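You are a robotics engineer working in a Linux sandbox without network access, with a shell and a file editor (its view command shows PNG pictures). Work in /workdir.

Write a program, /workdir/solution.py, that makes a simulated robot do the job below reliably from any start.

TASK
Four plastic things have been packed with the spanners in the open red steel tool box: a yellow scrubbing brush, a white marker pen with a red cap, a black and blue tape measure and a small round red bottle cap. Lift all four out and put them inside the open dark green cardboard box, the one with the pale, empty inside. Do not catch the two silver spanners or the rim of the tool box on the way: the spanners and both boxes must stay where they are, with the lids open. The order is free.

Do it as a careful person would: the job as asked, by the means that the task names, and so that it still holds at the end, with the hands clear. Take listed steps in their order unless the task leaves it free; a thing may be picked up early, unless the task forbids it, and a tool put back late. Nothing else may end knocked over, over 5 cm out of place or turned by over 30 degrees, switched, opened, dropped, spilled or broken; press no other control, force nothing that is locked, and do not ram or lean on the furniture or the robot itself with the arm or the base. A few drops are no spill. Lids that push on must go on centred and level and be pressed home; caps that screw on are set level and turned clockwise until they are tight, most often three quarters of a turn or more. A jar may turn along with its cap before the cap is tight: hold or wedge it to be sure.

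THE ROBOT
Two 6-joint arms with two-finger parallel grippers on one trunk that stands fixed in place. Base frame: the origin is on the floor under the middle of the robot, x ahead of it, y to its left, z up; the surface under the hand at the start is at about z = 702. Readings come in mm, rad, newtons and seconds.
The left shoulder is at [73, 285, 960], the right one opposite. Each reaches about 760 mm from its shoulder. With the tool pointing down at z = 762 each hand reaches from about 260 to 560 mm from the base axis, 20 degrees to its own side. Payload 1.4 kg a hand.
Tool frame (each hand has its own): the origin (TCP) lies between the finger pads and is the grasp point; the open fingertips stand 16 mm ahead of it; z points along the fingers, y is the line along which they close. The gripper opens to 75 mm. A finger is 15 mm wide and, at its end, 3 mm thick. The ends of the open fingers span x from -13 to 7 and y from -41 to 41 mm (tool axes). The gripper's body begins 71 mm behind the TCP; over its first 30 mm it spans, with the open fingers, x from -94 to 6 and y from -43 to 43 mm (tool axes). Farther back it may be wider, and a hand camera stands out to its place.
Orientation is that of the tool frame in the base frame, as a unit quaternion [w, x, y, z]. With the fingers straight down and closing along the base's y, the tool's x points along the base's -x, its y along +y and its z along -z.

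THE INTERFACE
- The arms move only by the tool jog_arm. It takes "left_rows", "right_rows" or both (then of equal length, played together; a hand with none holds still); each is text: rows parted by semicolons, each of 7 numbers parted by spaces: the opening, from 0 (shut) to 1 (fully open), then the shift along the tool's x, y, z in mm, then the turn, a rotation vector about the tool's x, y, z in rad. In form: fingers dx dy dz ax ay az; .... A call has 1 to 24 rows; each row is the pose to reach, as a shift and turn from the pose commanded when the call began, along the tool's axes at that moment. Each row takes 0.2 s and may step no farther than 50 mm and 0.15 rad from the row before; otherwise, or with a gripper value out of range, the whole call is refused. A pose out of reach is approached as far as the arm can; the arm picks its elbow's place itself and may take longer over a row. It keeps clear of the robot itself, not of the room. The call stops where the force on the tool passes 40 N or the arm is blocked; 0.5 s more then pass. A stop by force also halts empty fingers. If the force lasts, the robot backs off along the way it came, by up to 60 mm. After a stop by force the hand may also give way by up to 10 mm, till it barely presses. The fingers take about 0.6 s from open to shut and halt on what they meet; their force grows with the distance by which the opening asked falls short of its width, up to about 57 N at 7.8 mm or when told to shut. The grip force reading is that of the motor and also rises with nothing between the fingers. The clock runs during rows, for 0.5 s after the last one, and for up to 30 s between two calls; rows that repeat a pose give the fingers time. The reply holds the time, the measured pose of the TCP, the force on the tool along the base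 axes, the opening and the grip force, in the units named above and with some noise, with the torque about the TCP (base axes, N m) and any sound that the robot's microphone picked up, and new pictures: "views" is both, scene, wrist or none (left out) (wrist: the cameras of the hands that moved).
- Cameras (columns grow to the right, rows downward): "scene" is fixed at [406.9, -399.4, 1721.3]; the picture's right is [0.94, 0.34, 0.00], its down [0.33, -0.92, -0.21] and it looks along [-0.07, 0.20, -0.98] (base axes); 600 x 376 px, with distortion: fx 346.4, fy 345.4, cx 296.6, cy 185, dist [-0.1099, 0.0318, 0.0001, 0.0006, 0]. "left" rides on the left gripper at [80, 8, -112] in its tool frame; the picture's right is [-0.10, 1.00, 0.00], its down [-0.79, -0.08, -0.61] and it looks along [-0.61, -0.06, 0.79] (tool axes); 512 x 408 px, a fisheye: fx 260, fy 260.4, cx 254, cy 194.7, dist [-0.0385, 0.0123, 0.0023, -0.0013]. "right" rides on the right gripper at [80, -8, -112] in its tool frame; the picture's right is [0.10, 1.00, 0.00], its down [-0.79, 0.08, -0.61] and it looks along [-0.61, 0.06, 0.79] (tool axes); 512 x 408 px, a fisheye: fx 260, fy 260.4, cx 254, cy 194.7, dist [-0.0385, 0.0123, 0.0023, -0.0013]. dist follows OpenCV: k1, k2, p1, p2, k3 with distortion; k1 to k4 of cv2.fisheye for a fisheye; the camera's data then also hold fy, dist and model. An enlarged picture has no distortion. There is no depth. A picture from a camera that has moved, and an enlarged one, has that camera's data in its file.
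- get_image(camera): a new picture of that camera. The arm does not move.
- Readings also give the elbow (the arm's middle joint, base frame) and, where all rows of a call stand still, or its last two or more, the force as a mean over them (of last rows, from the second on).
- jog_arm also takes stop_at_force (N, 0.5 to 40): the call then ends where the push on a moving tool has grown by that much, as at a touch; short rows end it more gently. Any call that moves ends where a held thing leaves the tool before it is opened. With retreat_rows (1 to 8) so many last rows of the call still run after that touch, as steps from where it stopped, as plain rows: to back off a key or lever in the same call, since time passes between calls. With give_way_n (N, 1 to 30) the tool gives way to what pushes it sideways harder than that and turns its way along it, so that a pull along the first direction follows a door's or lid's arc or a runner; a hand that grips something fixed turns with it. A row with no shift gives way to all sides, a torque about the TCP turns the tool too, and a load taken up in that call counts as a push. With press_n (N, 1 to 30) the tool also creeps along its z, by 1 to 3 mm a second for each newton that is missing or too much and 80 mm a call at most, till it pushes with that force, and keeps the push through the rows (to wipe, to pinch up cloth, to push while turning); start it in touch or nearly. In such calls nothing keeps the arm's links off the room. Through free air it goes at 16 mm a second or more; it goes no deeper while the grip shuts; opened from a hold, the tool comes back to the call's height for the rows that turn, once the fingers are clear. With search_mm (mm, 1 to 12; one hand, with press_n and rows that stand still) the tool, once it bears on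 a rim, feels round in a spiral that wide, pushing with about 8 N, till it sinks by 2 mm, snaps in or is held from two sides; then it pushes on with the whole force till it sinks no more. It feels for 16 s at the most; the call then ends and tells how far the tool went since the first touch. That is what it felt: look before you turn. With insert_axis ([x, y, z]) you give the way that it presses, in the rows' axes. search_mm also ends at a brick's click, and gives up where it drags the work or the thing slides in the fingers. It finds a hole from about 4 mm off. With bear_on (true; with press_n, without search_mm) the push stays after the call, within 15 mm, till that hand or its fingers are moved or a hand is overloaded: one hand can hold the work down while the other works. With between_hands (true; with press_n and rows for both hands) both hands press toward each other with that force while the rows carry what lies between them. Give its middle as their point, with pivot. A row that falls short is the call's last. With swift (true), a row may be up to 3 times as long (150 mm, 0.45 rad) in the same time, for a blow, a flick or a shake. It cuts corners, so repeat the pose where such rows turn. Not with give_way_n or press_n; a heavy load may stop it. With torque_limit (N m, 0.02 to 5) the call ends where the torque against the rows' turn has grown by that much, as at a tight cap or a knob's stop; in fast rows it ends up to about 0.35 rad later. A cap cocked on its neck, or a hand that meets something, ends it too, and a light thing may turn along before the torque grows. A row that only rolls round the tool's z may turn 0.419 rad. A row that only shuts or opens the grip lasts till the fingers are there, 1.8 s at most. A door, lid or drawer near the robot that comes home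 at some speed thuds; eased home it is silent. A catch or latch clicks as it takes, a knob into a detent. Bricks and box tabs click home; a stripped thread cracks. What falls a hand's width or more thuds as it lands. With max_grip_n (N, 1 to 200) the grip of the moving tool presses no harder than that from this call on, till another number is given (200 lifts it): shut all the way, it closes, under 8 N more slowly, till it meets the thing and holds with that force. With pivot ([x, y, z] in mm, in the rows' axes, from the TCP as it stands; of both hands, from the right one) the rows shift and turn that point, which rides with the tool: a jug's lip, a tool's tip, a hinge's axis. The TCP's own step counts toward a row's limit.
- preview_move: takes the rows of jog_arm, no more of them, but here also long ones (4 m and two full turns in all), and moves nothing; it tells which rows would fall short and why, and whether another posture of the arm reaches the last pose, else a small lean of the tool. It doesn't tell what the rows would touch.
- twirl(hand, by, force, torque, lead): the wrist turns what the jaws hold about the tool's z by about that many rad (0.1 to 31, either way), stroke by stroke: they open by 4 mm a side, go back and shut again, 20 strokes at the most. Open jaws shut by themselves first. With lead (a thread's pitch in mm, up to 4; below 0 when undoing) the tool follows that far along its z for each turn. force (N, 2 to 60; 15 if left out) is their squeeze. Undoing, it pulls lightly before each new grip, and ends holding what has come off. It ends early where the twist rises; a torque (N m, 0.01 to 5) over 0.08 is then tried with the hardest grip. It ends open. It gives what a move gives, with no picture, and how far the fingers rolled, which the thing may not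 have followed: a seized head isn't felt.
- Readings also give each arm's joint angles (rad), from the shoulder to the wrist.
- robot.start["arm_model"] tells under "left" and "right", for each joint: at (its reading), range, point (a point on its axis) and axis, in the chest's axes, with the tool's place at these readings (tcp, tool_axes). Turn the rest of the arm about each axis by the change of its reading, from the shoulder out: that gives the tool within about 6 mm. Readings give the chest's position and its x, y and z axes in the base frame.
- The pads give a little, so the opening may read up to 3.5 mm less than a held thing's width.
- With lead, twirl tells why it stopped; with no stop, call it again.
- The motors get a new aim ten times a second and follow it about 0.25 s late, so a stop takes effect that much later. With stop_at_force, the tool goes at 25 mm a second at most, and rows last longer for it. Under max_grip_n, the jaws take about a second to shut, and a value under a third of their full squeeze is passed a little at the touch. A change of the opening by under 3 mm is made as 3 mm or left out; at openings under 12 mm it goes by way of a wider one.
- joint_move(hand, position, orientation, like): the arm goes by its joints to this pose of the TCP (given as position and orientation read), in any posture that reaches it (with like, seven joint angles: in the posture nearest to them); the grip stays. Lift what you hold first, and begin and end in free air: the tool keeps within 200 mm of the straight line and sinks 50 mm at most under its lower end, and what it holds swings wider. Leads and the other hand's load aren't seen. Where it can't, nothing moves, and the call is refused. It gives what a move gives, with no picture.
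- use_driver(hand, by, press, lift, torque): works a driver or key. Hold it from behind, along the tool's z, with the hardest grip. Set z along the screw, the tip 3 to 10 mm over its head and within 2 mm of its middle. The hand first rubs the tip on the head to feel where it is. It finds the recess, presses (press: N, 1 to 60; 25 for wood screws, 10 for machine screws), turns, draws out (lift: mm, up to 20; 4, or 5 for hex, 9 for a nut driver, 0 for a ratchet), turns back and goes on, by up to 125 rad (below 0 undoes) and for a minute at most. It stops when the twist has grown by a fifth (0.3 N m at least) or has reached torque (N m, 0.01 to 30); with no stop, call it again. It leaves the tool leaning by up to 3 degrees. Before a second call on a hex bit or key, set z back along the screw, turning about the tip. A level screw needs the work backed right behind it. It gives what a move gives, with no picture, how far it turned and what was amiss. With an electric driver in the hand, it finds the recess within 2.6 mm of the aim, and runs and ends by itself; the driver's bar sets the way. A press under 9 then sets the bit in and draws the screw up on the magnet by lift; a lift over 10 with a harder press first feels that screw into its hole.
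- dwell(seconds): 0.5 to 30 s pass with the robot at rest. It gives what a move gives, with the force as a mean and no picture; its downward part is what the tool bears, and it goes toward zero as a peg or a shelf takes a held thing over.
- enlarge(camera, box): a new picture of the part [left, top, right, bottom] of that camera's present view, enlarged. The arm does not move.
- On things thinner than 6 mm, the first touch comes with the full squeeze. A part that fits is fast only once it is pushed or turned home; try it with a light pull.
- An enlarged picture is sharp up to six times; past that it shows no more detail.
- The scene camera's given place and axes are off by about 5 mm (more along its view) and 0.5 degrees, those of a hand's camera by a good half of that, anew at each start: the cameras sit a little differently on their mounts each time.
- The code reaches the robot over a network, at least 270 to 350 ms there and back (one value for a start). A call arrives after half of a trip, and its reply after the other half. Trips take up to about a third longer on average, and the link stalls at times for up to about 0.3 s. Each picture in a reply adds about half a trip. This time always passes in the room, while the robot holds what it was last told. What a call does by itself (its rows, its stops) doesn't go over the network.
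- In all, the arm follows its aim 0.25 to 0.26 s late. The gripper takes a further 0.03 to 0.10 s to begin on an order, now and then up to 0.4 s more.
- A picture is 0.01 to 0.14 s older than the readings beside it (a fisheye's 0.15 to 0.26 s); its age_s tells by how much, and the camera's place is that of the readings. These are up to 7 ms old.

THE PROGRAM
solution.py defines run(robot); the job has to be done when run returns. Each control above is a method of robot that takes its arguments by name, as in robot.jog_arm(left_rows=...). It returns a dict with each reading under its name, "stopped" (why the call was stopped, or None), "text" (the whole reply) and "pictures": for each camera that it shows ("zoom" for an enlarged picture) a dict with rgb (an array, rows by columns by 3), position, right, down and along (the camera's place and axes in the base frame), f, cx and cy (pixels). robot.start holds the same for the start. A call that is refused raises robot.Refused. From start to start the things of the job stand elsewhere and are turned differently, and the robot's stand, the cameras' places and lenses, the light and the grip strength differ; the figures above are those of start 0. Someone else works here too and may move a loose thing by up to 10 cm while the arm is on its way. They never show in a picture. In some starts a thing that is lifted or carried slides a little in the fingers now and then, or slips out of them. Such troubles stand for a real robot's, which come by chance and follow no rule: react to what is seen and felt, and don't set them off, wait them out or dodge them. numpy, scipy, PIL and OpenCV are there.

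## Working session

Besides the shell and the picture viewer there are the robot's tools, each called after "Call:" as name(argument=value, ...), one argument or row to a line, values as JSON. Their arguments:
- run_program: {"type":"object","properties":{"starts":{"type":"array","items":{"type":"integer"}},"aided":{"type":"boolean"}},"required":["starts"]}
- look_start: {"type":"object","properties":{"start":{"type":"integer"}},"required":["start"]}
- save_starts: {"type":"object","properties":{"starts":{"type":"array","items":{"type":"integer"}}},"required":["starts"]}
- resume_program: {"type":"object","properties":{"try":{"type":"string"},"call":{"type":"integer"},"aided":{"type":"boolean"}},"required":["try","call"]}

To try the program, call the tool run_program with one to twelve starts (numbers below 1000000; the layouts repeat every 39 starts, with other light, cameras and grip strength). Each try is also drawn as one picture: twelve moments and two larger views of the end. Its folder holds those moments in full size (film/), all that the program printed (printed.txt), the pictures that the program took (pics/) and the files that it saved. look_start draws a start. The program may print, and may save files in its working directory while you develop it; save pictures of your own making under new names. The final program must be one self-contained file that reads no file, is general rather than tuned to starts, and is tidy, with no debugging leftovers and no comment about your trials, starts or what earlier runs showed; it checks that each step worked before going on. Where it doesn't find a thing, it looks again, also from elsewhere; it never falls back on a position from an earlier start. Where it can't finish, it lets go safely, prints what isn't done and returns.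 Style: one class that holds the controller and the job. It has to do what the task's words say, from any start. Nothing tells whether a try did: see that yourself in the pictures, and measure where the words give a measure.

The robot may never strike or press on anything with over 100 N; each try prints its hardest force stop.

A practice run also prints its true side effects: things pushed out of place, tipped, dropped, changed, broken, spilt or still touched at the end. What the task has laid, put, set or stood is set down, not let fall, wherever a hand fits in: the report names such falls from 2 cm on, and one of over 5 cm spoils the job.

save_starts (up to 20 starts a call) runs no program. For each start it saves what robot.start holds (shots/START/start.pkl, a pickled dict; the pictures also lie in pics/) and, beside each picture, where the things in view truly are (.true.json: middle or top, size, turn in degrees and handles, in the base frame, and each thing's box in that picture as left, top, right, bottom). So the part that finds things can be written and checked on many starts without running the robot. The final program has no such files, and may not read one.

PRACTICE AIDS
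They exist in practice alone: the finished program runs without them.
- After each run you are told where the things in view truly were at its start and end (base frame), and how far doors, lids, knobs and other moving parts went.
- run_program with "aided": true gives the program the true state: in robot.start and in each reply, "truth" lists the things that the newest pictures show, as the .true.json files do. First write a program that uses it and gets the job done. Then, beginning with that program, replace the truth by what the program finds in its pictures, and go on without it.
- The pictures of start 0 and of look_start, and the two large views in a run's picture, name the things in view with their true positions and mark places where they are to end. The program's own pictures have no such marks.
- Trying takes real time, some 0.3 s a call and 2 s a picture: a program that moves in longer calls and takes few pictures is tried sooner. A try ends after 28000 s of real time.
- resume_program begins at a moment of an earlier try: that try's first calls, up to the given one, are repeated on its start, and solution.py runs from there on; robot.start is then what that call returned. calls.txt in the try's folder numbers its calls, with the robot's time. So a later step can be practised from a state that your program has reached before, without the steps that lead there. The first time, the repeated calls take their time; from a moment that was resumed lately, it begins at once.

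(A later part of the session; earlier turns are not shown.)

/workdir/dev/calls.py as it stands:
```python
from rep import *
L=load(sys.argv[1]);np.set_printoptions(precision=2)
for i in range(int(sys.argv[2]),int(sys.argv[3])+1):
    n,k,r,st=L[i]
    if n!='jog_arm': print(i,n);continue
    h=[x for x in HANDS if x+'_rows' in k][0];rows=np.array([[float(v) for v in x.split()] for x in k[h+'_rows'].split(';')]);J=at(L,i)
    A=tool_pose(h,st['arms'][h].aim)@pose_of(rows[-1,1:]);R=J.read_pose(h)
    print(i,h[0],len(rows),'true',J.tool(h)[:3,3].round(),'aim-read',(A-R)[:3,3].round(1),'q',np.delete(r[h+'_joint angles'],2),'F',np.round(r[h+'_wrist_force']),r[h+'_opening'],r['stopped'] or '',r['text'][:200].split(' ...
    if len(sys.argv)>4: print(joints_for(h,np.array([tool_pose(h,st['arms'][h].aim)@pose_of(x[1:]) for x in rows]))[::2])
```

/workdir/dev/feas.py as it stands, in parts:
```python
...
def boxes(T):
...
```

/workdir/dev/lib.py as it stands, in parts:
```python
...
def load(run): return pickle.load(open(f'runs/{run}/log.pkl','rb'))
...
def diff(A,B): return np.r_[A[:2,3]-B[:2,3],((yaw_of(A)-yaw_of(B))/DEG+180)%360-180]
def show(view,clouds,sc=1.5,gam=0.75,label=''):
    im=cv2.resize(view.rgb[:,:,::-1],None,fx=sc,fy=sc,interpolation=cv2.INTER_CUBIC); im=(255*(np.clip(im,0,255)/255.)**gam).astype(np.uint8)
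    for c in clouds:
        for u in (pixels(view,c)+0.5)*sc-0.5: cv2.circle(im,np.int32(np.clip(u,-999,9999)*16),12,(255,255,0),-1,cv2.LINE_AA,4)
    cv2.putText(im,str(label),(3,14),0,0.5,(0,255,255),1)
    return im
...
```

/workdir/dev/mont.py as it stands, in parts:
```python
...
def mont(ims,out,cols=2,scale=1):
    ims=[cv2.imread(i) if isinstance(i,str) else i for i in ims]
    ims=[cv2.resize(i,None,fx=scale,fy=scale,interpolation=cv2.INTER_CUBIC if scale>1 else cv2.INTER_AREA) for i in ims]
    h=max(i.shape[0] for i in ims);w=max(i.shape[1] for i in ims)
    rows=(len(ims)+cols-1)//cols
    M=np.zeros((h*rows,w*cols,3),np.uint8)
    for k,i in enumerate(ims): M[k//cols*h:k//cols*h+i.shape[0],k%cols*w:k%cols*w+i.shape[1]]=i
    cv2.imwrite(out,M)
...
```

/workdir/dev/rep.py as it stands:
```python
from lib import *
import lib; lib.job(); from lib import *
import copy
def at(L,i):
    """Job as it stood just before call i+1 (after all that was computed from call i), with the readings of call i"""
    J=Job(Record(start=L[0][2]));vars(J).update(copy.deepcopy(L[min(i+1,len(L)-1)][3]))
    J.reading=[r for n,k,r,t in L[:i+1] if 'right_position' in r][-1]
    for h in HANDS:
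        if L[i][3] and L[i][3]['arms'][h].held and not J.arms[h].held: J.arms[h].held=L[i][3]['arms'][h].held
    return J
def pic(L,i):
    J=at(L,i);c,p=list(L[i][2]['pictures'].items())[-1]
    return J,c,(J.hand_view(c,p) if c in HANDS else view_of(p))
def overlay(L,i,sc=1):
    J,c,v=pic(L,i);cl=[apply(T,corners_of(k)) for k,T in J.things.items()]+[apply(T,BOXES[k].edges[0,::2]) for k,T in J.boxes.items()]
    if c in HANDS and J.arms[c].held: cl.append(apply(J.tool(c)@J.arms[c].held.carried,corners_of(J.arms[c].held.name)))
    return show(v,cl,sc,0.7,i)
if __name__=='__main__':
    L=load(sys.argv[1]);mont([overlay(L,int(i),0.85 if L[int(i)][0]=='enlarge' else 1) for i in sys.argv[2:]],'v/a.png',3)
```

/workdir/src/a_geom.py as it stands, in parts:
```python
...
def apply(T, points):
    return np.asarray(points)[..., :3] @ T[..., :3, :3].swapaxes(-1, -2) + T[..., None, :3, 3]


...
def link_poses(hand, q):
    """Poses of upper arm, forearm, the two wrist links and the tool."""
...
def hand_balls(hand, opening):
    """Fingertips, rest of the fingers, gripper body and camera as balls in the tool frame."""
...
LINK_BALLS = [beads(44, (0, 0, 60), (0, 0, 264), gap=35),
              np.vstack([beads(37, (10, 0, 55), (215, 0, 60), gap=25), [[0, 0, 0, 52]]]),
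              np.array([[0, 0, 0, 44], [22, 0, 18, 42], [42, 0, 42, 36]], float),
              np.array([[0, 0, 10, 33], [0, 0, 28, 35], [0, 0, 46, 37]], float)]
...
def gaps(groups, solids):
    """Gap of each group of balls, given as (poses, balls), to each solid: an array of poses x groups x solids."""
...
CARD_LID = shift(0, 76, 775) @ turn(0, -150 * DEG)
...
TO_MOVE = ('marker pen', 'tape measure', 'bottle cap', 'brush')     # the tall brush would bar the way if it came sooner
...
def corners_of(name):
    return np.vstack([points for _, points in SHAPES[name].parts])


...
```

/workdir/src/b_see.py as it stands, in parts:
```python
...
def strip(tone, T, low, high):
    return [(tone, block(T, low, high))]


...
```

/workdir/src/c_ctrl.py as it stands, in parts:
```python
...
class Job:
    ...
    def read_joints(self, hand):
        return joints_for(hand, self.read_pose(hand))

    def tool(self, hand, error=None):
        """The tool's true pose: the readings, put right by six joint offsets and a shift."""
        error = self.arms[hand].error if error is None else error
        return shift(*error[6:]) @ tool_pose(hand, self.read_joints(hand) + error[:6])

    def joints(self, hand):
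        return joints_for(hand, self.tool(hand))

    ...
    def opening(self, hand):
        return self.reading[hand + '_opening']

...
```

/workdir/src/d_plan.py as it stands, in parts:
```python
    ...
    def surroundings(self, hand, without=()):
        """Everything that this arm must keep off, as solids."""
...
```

View /workdir/runs/011_start59/film.png

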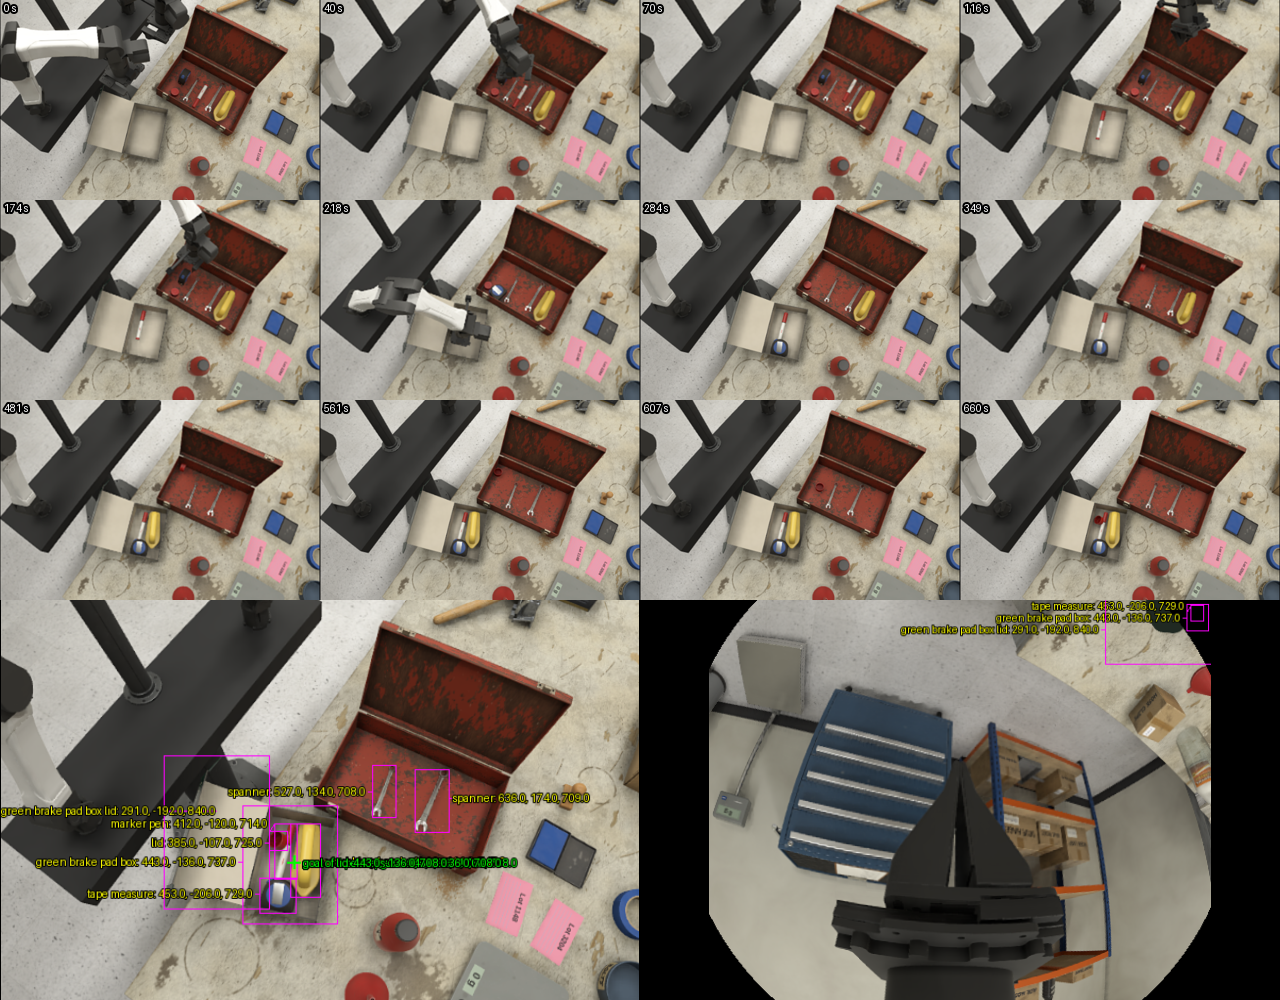

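```bash
cd /workdir; python dev/calls.py 011_start59 86 103 | cut -c1-220; python dev/rep.py 011_start59 87 90 91 95 98 100
```

```text
86 enlarge
87 enlarge
88 r 1 true [ 137. -497. 1073.] aim-read [-0.7  2.  -2.1] q [-1.22 -0.39  1.76  1.35  1.58 -0.  ] F [ 1. -0. -0.] 63.8  
89 r 14 true [ 481. -239.  952.] aim-read [ 4.7  0.4 -3. ] q [ 0.21  0.41  1.45  0.92  1.6  -0.3 ] F [-6. -2. -1.] 63.8  
90 r 14 true [371. 115. 788.] aim-read [ 1.5  1.9 -4.7] q [ 0.99  0.97  1.18  0.61  1.55 -0.57] F [-3. -5.  1.] 63.8  
91 r 6 true [385. 123. 750.] aim-read [ 2.5 -3.  -6.8] q [ 0.97  1.22  0.81  0.82  1.57 -0.56] F [-4. -5.  2.] 63.8  
92 r 6 true [401.  99. 730.] aim-read [ 0.8 -4.6 -9.2] q [ 0.94  1.26  0.83  0.81  1.62 -0.56] F [-1.  0.  2.] 63.8  
93 r 1 true [398.  97. 725.] aim-read [ 3.3 -2.2 -4.3] q [ 0.94  1.26  0.84  0.81  1.61 -0.57] F [4. 5. 2.] 44.5  
94 r 17 true [388.  92. 789.] aim-read [15.   7.9 15.5] q [ 0.9   1.11  0.87  0.93  1.46 -0.52] F [-4. -2. -2.] 20.5  
95 r 16 true [ 455. -117.  812.] aim-read [-2.  -1.9 -7.8] q [ 0.46  0.6   1.74  0.53  1.33 -1.15] F [-1. -1.  1.] 0.4  
96 r 24 true [ 138. -499. 1069.] aim-read [-2.9  2.4  3.5] q [-1.2  -0.41  1.79  1.35  1.59  0.01] F [ 0.  0. -1.] 0.4  
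97 get_image
98 enlarge
99 enlarge
100 enlarge
101 enlarge
102 r 16 true [ 448. -255.  865.] aim-read [ 1.7 -0.5 -2.8] q [-0.05  0.54  1.68  0.8   1.28  0.78] F [-4. -1.  1.] 0.4  
103 r 16 true [ 137. -498. 1073.] aim-read [-3.1  2.6 -2.8] q [-1.19 -0.4   1.78  1.34  1.6   0.02] F [ 0.  0. -0.] 0.4  
```

View /workdir/v/a.png

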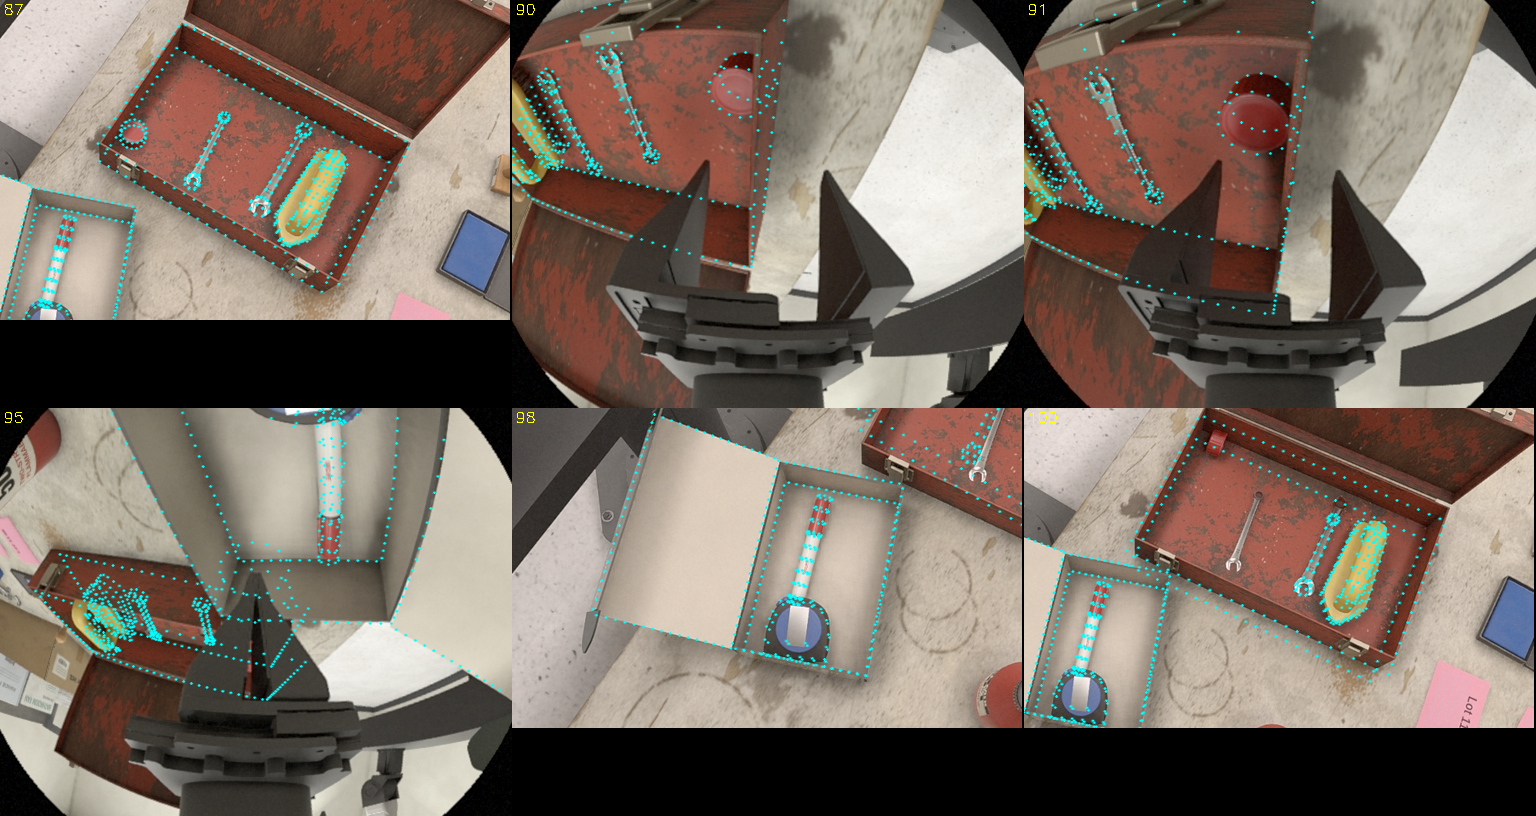

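```bash
cd /workdir; python dev/calls.py 011_start55 113 123 | cut -c1-200; grep -v recheck runs/011_start55/debug.txt | grep -v ' map ' | cut -c1-170 | tail -32; for r in 65 68 72 73 77; do grep -E "brush" runs/011_start$r/debug.txt | grep -v recheck | tail -5; done
```

```text
113 enlarge
114 l 1 true [ 136.  495. 1072.] aim-read [-2.1  0.5 -1.5] q [-1.21 -0.34  1.74  1.29  1.54 -0.01] F [2. 0. 1.] 50.1  
115 l 15 true [ 576.  255. 1098.] aim-read [ 6.4  2.6 -2.6] q [0.01 0.32 1.25 0.67 1.57 1.12] F [-10.   0.  -7.] 50.1  
116 l 14 true [671. -18. 871.] aim-read [ -1.1   0.7 -10.9] q [0.5  1.12 0.86 0.35 1.94 1.94] F [-3.  2.  0.] 50.1  
117 l 8 true [664. -17. 826.] aim-read [ -7.7   6.  -27.7] q [0.5  1.17 0.9  0.31 1.93 1.98] F [-8.  4.  2.] 50.1  
118 l 8 true [680. -20. 825.] aim-read [-21.2  12.4 -55.7] q [0.48 1.18 0.98 0.09 1.89 1.96] F [-5.  1.  6.] 49.8  
119 l 17 true [ 645.  353. 1095.] aim-read [-4.6 -0.4  3.2] q [-0.05  0.52  1.09  0.5   2.    1.19] F [12.  0.  3.] 50.1  
120 l 17 true [ 136.  498. 1072.] aim-read [-0.6 -2.7 -1.2] q [-1.22 -0.33  1.74  1.27  1.54 -0.01] F [3. 2. 3.] 50.1  
121 get_image
122 enlarge
123 enlarge
[96 345s] found bottle cap steel [423.    3.3 716. ] -11.23 1.0
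[96 345s] pack [('brus', 19.6), ('bott', 12.4)] 34.67
[96 345s] move bottle cap right 4.66 12.39 width 40 to [ 332.2 -251.4  716. ]
[99 362s] register 455 [ 0.1 -0.4 -1. ]
[100 365s] register 257 [ 0.4 -0.4 -0.2]
[103 372s] grip bottle cap 39.5 [-1.8  0.6 -0.8]
[104 377s] box [ 1.2 -0.3 -1.6] 0.93
[105 380s] box [-0.2  1.9 -0.8] 0.96
[107 384s] put bottle cap [-1.5  0.3 -2.3] [-0.1, 0.5, 5.6] 39.3
[113 394s] pack [('brus', 32.9), ('mark', 15.7)] 181.48
[113 394s] move brush left 16.26 28.09 width 26 to [ 417.6 -227.   728. ]
[116 416s] register 436 [ 0.8 -1.5  1.9]
[117 419s] register 377 [-2.1 -3.6 -1.8]
[118 423s] PRINT Trouble: the left arm is 49 mm off its path
[118 423s] 
[123 433s] found brush steel [688.7  -7.9 705. ] -86.45 1.0
[123 433s] pack [('brus', 14.2), ('mark', 23.4)] 39.07
[123 433s] move marker pen right 8.92 23.42 width 16.5 to [ 430.2 -251.5  714.2]
[125 447s] box [-0.2 -0.3  2.1] 0.95
[126 450s] box [-0.4 -1.1 -1.3] 0.96
[128 454s] grip marker pen 17.6 [-0.1  0.7 -0.5]
[129 456s] box [ 1.8  0.6 -0.4] 0.96
[130 459s] box [-6.2 -0.7  1.8] 0.96
[132 464s] put marker pen [ 1.   0.7 -1.4] [-0.6, 0.6, 3.0] 17.4
[138 472s] found marker pen card [ 426.7 -259.7  714.2] 178.25 1.0
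[138 472s] move brush right 15.04 30.45 width 26 to [ 417.7 -220.2  724. ]
[141 495s] register 455 [-5.  -3.4 -1.4]
[142 498s] register 319 [ 0.2 -0.3  0.6]
[145 504s] grip brush 22.5 [1.5 2.5 0.4]
[150 528s] put brush [-1.6 -0.3 -6. ] [-1.6, -0.4, 0.9] 22.5
[157 539s] PRINT All four things are in the green box.
[157 539s] end real 771 cpu 167
[5 10s] found brush steel [559.9 -99.6 705. ] -90.33 1.0
[68 228s] move brush right 1.6 13.79 width 26 to [ 367.9 -398.5  705. ]
[73 250s] grip brush 25.6 [-1.3 -0.4  1.6]
[79 266s] put brush [-1.8 -0.6 16.7] [-3.6, 0.8, 14.5] 25.6
[85 274s] found brush card [ 375.1 -402.7  705. ] 17.78 1.0
[5 14s] found brush steel [549.8 191.5 705. ] -45.8 1.0
[60 189s] move brush right 10.43 19.08 width 26 to [607.6 -88.1 738. ]
[67 220s] grip brush 22.4 [0.6 1.9 0.5]
[72 234s] put brush [ 1.8  6.7 11.2] [-4.1, 2.7, 4.3] 17.5
[5 13s] found brush steel [663.8 136.  705. ] -90.82 1.0
[130 436s] move brush left 7.88 22.34 width 26 to [454.1 -78.  705. ]
[137 465s] grip brush 24.5 [ 0.6 -0.8  1.1]
[144 482s] put brush [ 5.3 -5.  12.3] [-1.1, 0.9, 4.3] 22.0
[151 496s] found brush card [462.4 -92.9 705. ] -17.2 1.0
[5 12s] found brush steel [716.8 246.  705. ] -89.59 1.0
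[60 191s] move brush left 7.05 15.61 width 26 to [487.5 -69.1 705. ]
[67 216s] grip brush 23.0 [0.7 1.4 0.2]
[71 229s] put brush [10.4 -7.7 17.1] [-2.3, 4.3, 4.4] 22.7
[78 242s] found brush card [485.9 -93.6 705. ] -82.92 1.0
[5 13s] found brush steel [615.2  80.2 705. ] -90.86 1.0
[70 237s] move brush right 4.75 12.24 width 26 to [ 499.2 -193.6  728. ]
[76 266s] grip brush 25.9 [ 0.2 -0.5 -0.7]
[80 278s] put brush [-0.9  0.1 -4.4] [0.1, -1.0, 1.6] 25.9
[87 290s] found brush card [ 517.4 -208.   705. ] -132.57 1.0
```

```bash
cd /workdir; cat > dev/lastpic.py <<'E'
"""last zoom of the green box (with believed poses) for several runs"""
from rep import *
ims=[]
for r in sys.argv[1:]:
    L=load(r);idx=[i for i,e in enumerate(L) if e[0]=='get_image' and e[1]['camera']=='scene'][-1]+1
    J,c,v=pic(L,idx);ims.append(show(v,[],0.85,0.7,r))
mont(ims,'v/a.png',3)
E
python dev/lastpic.py 011_start{65,68,72,73,77,55,47,71,59}
```

```text
(no output)
```

View /workdir/v/a.png

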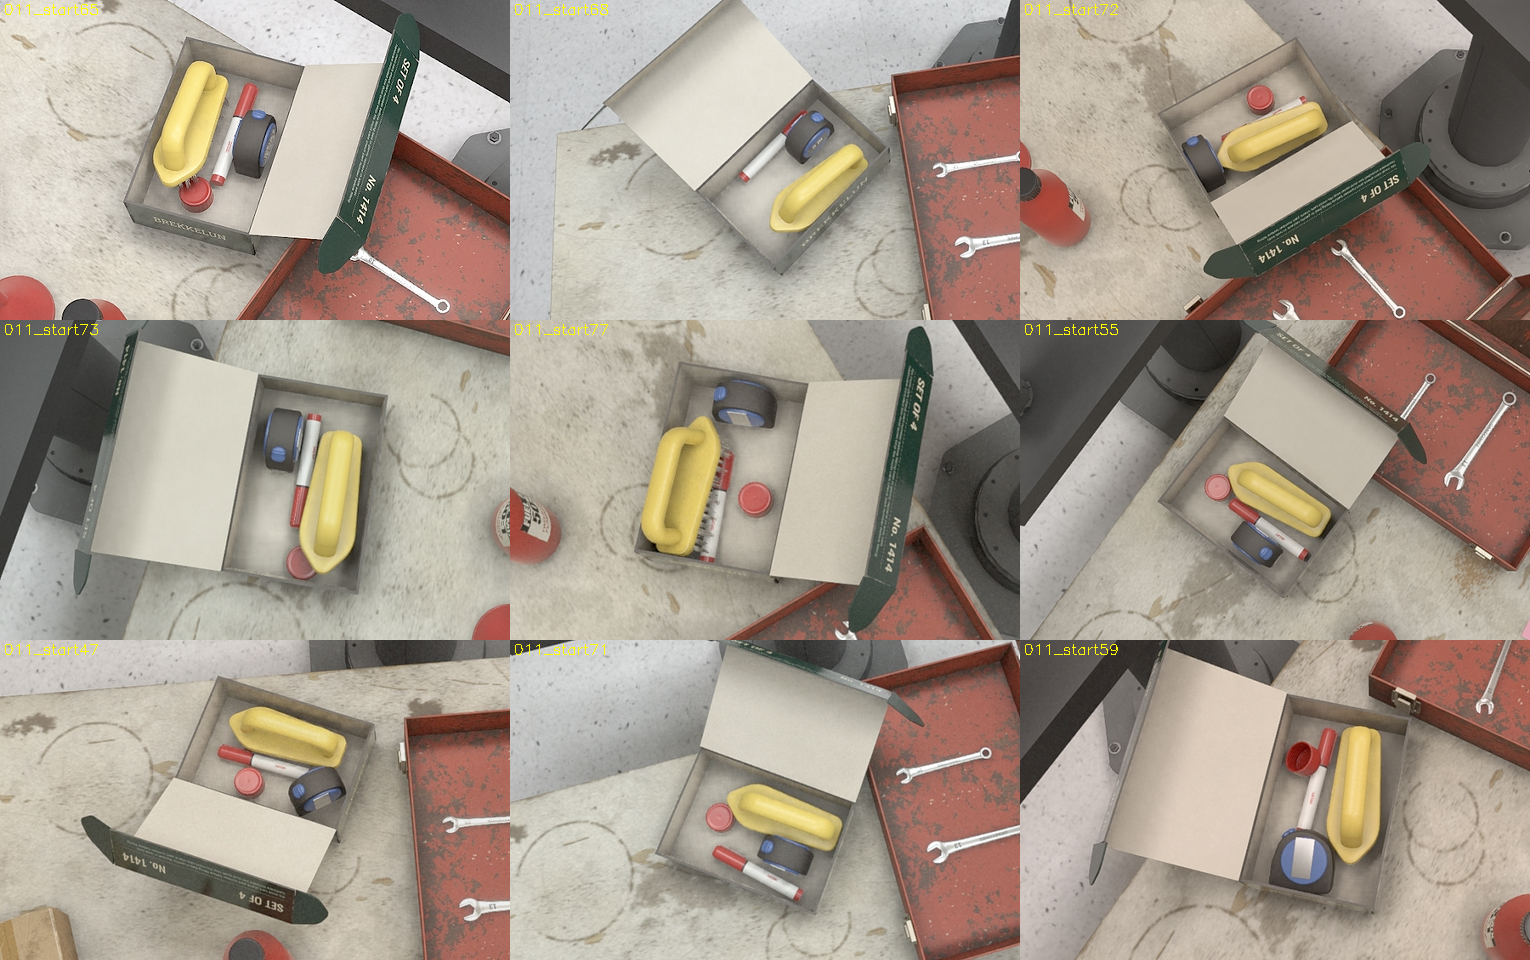

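```bash
cd /workdir; python dev/rep.py 011_start55 113 116 117; cat > dev/t_gap.py <<'E'
"""model gaps at logged calls: RUN hand call..."""
from rep import *
L=load(sys.argv[1]);h=sys.argv[2]
names=['upper','fore','wrist','knuckle','tips','fingers','body','camera']
for i in map(int,sys.argv[3:]):
    J=at(L,i);S=J.surroundings(h);links=link_poses(h,J.joints(h)[None]);groups=list(zip(links,LINK_BALLS))+[(links[-1],b) for b in hand_balls(h,J.opening(h))]
    g=gaps(groups,S)[0];g[0,[s.tag=='trunk' for s in S]]=60
    print(i,[(names[a],S[b].tag,int(b),round(float(g[a,b]),1)) for a,b in zip(*np.unravel_index(np.argsort(g,axis=None)[:6],g.shape))])
E
python dev/t_gap.py 011_start55 left 116 117 118
```

```text
116 [('fore', 'steel', 9, 36.7), ('fore', 'steel', 7, 36.7), ('camera', 'card lid', 24, 38.5), ('fore', 'steel', 11, 42.5), ('upper', 'steel', 9, 44.7), ('upper', 'steel', 7, 44.7)]
117 [('tips', 'brush', 26, 7.2), ('camera', 'card lid', 24, 11.9), ('fore', 'steel', 9, 26.9), ('fore', 'steel', 7, 26.9), ('body', 'card lid', 24, 31.6), ('fore', 'steel', 11, 33.5)]
118 [('tips', 'brush', 26, 5.6), ('camera', 'card lid', 24, 14.8), ('fingers', 'brush', 26, 22.1), ('fore', 'steel', 9, 23.5), ('fore', 'steel', 7, 23.5), ('fore', 'steel', 13, 27.0)]
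```

View /workdir/v/a.png

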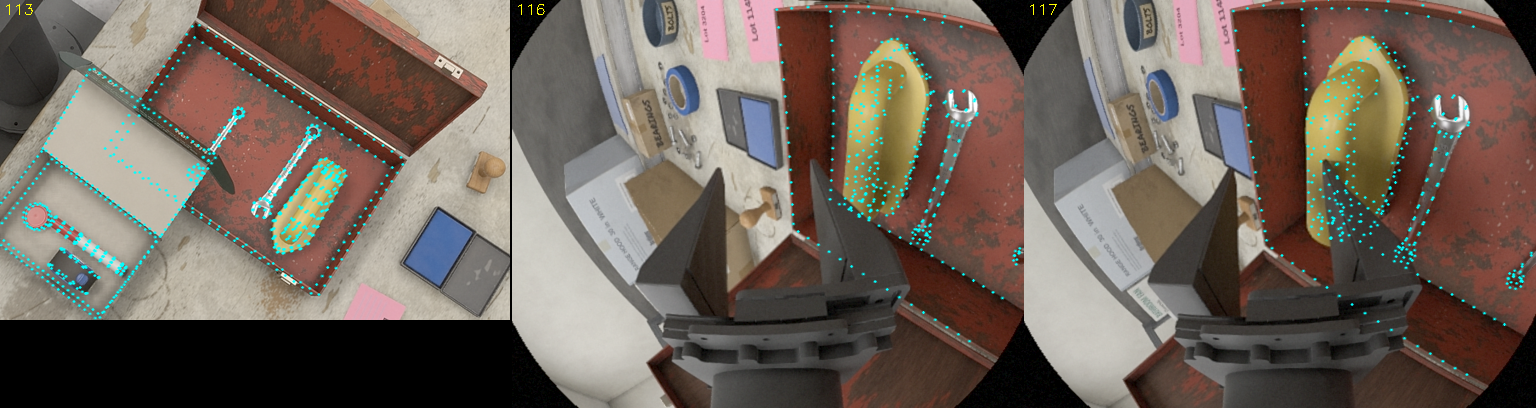

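```bash
cd /workdir; cat > /tmp/a.py <<'E'
import sys;sys.path.insert(0,'dev')
from rep import *
np.set_printoptions(precision=3)
L=load('011_start55')
for i in (115,116,117,118):
    J=at(L,i);h='left';a=J.arms[h]
    print(i,a.aim-J.read_joints(h),J.reading[h+'_wrist_force'],J.reading[h+'_wrist_torque'],a.error[:6],a.error[6:]);print(L[i][2]['text'][:200])
    T=J.tool(h);print('  tips',apply(T,[(0,25,16),(0,-25,16)]).round(0).tolist(),'cam',apply(T,[(88,8,-122)]).round(0),'z',T[:3,2])
print(apply(J.things['brush'],[(0,0,83)]),apply(J.boxes['card']@CARD_LID,[(111,-153,0),(111,-153,-64),(157,-141,-30),(-157,-141,-30)]))
E
python /tmp/a.py; ls runs/011_start55/film
```

```text
115 [-0.005  0.017 -0.007 -0.018 -0.001 -0.001] [-10.1, 0.0, -6.8] [0.0, -0.03, -0.05] [ 0.007 -0.003 -0.     0.054  0.028  0.006] [ 0.169 -4.714  1.113]
time_s: 412.0
left_position: [584.9, 258.6, 1104.7]
left_orientation: [0.369, -0.477, 0.764, -0.23]
left_wrist_force: [-10.1, 0.0, -6.8]
left_wrist_torque: [0.0, -0.03, -0.05]
left_opening: 50.1
left_
  tips [[573.0, 266.0, 1070.0], [603.0, 244.0, 1104.0]] cam [[ 456.  176. 1143.]] z [ 0.751  0.023 -0.66 ]
116 [ 0.002  0.016  0.001 -0.003  0.007  0.   ] [-2.6, 2.1, 0.5] [0.01, 0.05, -0.1] [ 0.008 -0.007  0.001  0.056  0.027  0.001] [ 1.507 -5.809  1.227]
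time_s: 415.7
left_position: [677.6, -16.1, 874.8]
left_orientation: [-0.292, 0.648, -0.634, 0.304]
left_wrist_force: [-2.6, 2.1, 0.5]
left_wrist_torque: [0.01, 0.05, -0.1]
left_opening: 50.1
left_gri
  tips [[666.0, -18.0, 842.0], [700.0, -18.0, 879.0]] cam [[ 577. -110.  945.]] z [ 0.742  0.029 -0.669]
117 [-0.004  0.028  0.018  0.008 -0.007  0.004] [-7.7, 3.6, 1.8] [0.07, 0.03, 0.04] [ 0.009 -0.004  0.001  0.054  0.029 -0.003] [-0.213 -9.089  1.244]
time_s: 419.2
left_position: [673.0, -10.9, 831.8]
left_orientation: [-0.274, 0.666, -0.63, 0.29]
left_wrist_force: [-7.7, 3.6, 1.8]
left_wrist_torque: [0.07, 0.03, 0.04]
left_opening: 50.1
left_grip_
  tips [[658.0, -17.0, 797.0], [693.0, -15.0, 833.0]] cam [[ 576. -109.  906.]] z [ 0.708  0.038 -0.705]
118 [-0.002  0.047  0.027  0.064  0.002 -0.021] [-4.6, 1.4, 6.1] [0.07, 0.18, -0.03] [ 0.009 -0.004  0.001  0.054  0.029 -0.003] [-0.213 -9.089  1.244]
time_s: 422.6
left_position: [688.0, -13.8, 832.2]
left_orientation: [-0.281, 0.65, -0.614, 0.35]
left_wrist_force: [-4.6, 1.4, 6.1]
left_wrist_torque: [0.07, 0.18, -0.03]
left_opening: 49.8
left_grip
  tips [[677.0, -22.0, 796.0], [709.0, -19.0, 835.0]] cam [[ 582. -105.  902.]] z [ 0.778 -0.029 -0.628]
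[[666.627  -4.056 788.   ]] [[514.059 -38.192 851.5  ]
 [513.146 -70.179 906.926]
 [559.316 -64.887 871.481]
 [245.444 -55.922 871.481]]
00_0s.png
01_21s.png
02_54s.png
03_98s.png
04_124s.png
05_156s.png
06_188s.png
07_233s.png
08_298s.png
09_395s.png
10_473s.png
11_542s.png
```

```bash
cd /workdir; cat > dev/t_drags.py <<'E'
from rep import *
import re
for f in sorted(sum([glob.glob(f'runs/{p}*/debug.txt') for p in sys.argv[1:]],[])):
    run=f.split('/')[1];lines=[l for l in open(f) if re.match(r'\[\d+ \d+s\] drag',l)]
    if not lines: continue
    L=load(run)
    for l in lines:
        i=int(l[1:].split()[0]);name=[n for n in TO_MOVE if n in l][0];h='left' if ' left ' in l else 'right'
        j=next(k for k in range(i+1,len(L)) if L[k][0]=='get_image' and L[k][1]['camera']=='scene')
        A=L[i+1][3]['things'][name];B=next((L[k][3]['things'][name] for k in range(j+3,len(L)) if name in L[k][3]['things']),A)
        k=[k for k in range(i+1,j) if L[k][0]=='jog_arm' and np.abs(L[k][3]['things'][name]-A).max()<12][-1]
        J=at(L,k-1);tip=apply(J.tool(h),hand_balls(h,0)[0]);low=tip[tip[:,2]<tip[:,2].min()+1].mean(0)-[0,0,1.5];c=apply(A,corners_of(name))
        print(run[4:],name[:4],h[0],l[l.index(h)+len(h):].strip()[:50],'| got',diff(B,A),'hover',low-np.r_[c[:,:2].mean(0),c[:,2].max()])
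E
python dev/t_drags.py 009 010 011
```

```text
start18 bott l 4.47 1.68 [-15.6  88.6] [44.7 22.4] | got [-11.3  62.3 -26.9] hover [-5.  40.7  2.9]
start67 bott l 3.68 2.39 [-15.6  88.6] [44.3 11.1] | got [-6.5 58.8 -1. ] hover [-3.1 39.8  3.3]
start55 mark l 2.51 13.72 [-5.2 29.5] [25.8 25.8] | got [-16.8   4.9   2.3] hover [-0.8  0.3  5.5]
start55 mark l 3.4 13.72 [ 5.2 29.5] [22.9 22.9] | got [-5.5  2.9  2.8] hover [-1.  -0.2  5.8]
start55 mark l 7.93 14.06 [15. 26.] [21.5 21.5] | got [-0.4 -1.8 -0.3] hover [-1.8 -0.1  7.2]
start55 bott l 4.12 1.57 [-15.6  88.6] [44.5 11.2] | got [-12.2  62.5  -7.9] hover [-0.9 39.6  5.9]
start59 bott l 38.7 1.87 [ 10.4 -59.1] [18.8 18.8] | got [0. 0. 0.] hover [ 19.2 -33.1 186.3]
start59 bott l 37.81 1.85 [ 10.4 -59.1] [18.9 18.9] | got [0. 0. 0.] hover [ 79.6 -66.1 181.5]
start59 bott l 38.87 1.87 [ 10.4 -59.1] [18.9 18.9] | got [   4.5  -17.5 -179.5] hover [-0.1 -2.4  6.9]
start59 bott l 1.76 2.25 [30.  0.] [13.3 13.3] | got [-11.3 -13.4 107.5] hover [-0.9  0.6  6.1]
start65 bott r 2.55 1.84 [-10.4  59.1] [37.3 18.7] | got [-11.1  44.9   5.6] hover [-9.  27.6  1.9]
start71 mark l 3.83 7.53 [-10.4 -59.1] [5.7 0. ] | got [  1.5 -30.5  -0.4] hover [ 0.7 -0.3  7.9]
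start71 bott l 2.76 2.23 [-15.6  88.6] [28.7  7.2] | got [-10.5  69.3  -2. ] hover [-4.1 43.9  1. ]
start72 tape l 1.94 5.15 [ 23.  -19.3] [9.5 9.5] | got [ 13.1 -14.5   0.2] hover [-0.  -0.6  7.1]
start72 tape l 3.13 5.7 [10.4 59.1] [13.3  0. ] | got [1.5 3.8 0.7] hover [-0.2  1.3  6.5]
start72 tape l 2.85 5.8 [-10.4  59.1] [11.9  0. ] | got [-1.1  4.5  0.1] hover [ 1.  -0.5  7.5]
start72 bott l 2.94 1.1 [-15.6  88.6] [43.5 10.9] | got [-13.2  69.4  21.5] hover [-5.2 44.1  0.9]
start72 bott l 0.91 1.14 [15. 26.] [18.5 13.9] | got [10.9 13.4 -0.4] hover [-0.9  0.6  6.8]
start75 mark l 1.13 15.52 [ 5.2 29.5] [15.2 15.2] | got [-0.1  4.2 -0.1] hover [ 0.6 -1.4  6.6]
start77 bott l 2.57 2.24 [-10.4  59.1] [24. 12.] | got [-3.6 42.7  9.1] hover [-0.2  0.3  6.6]
```

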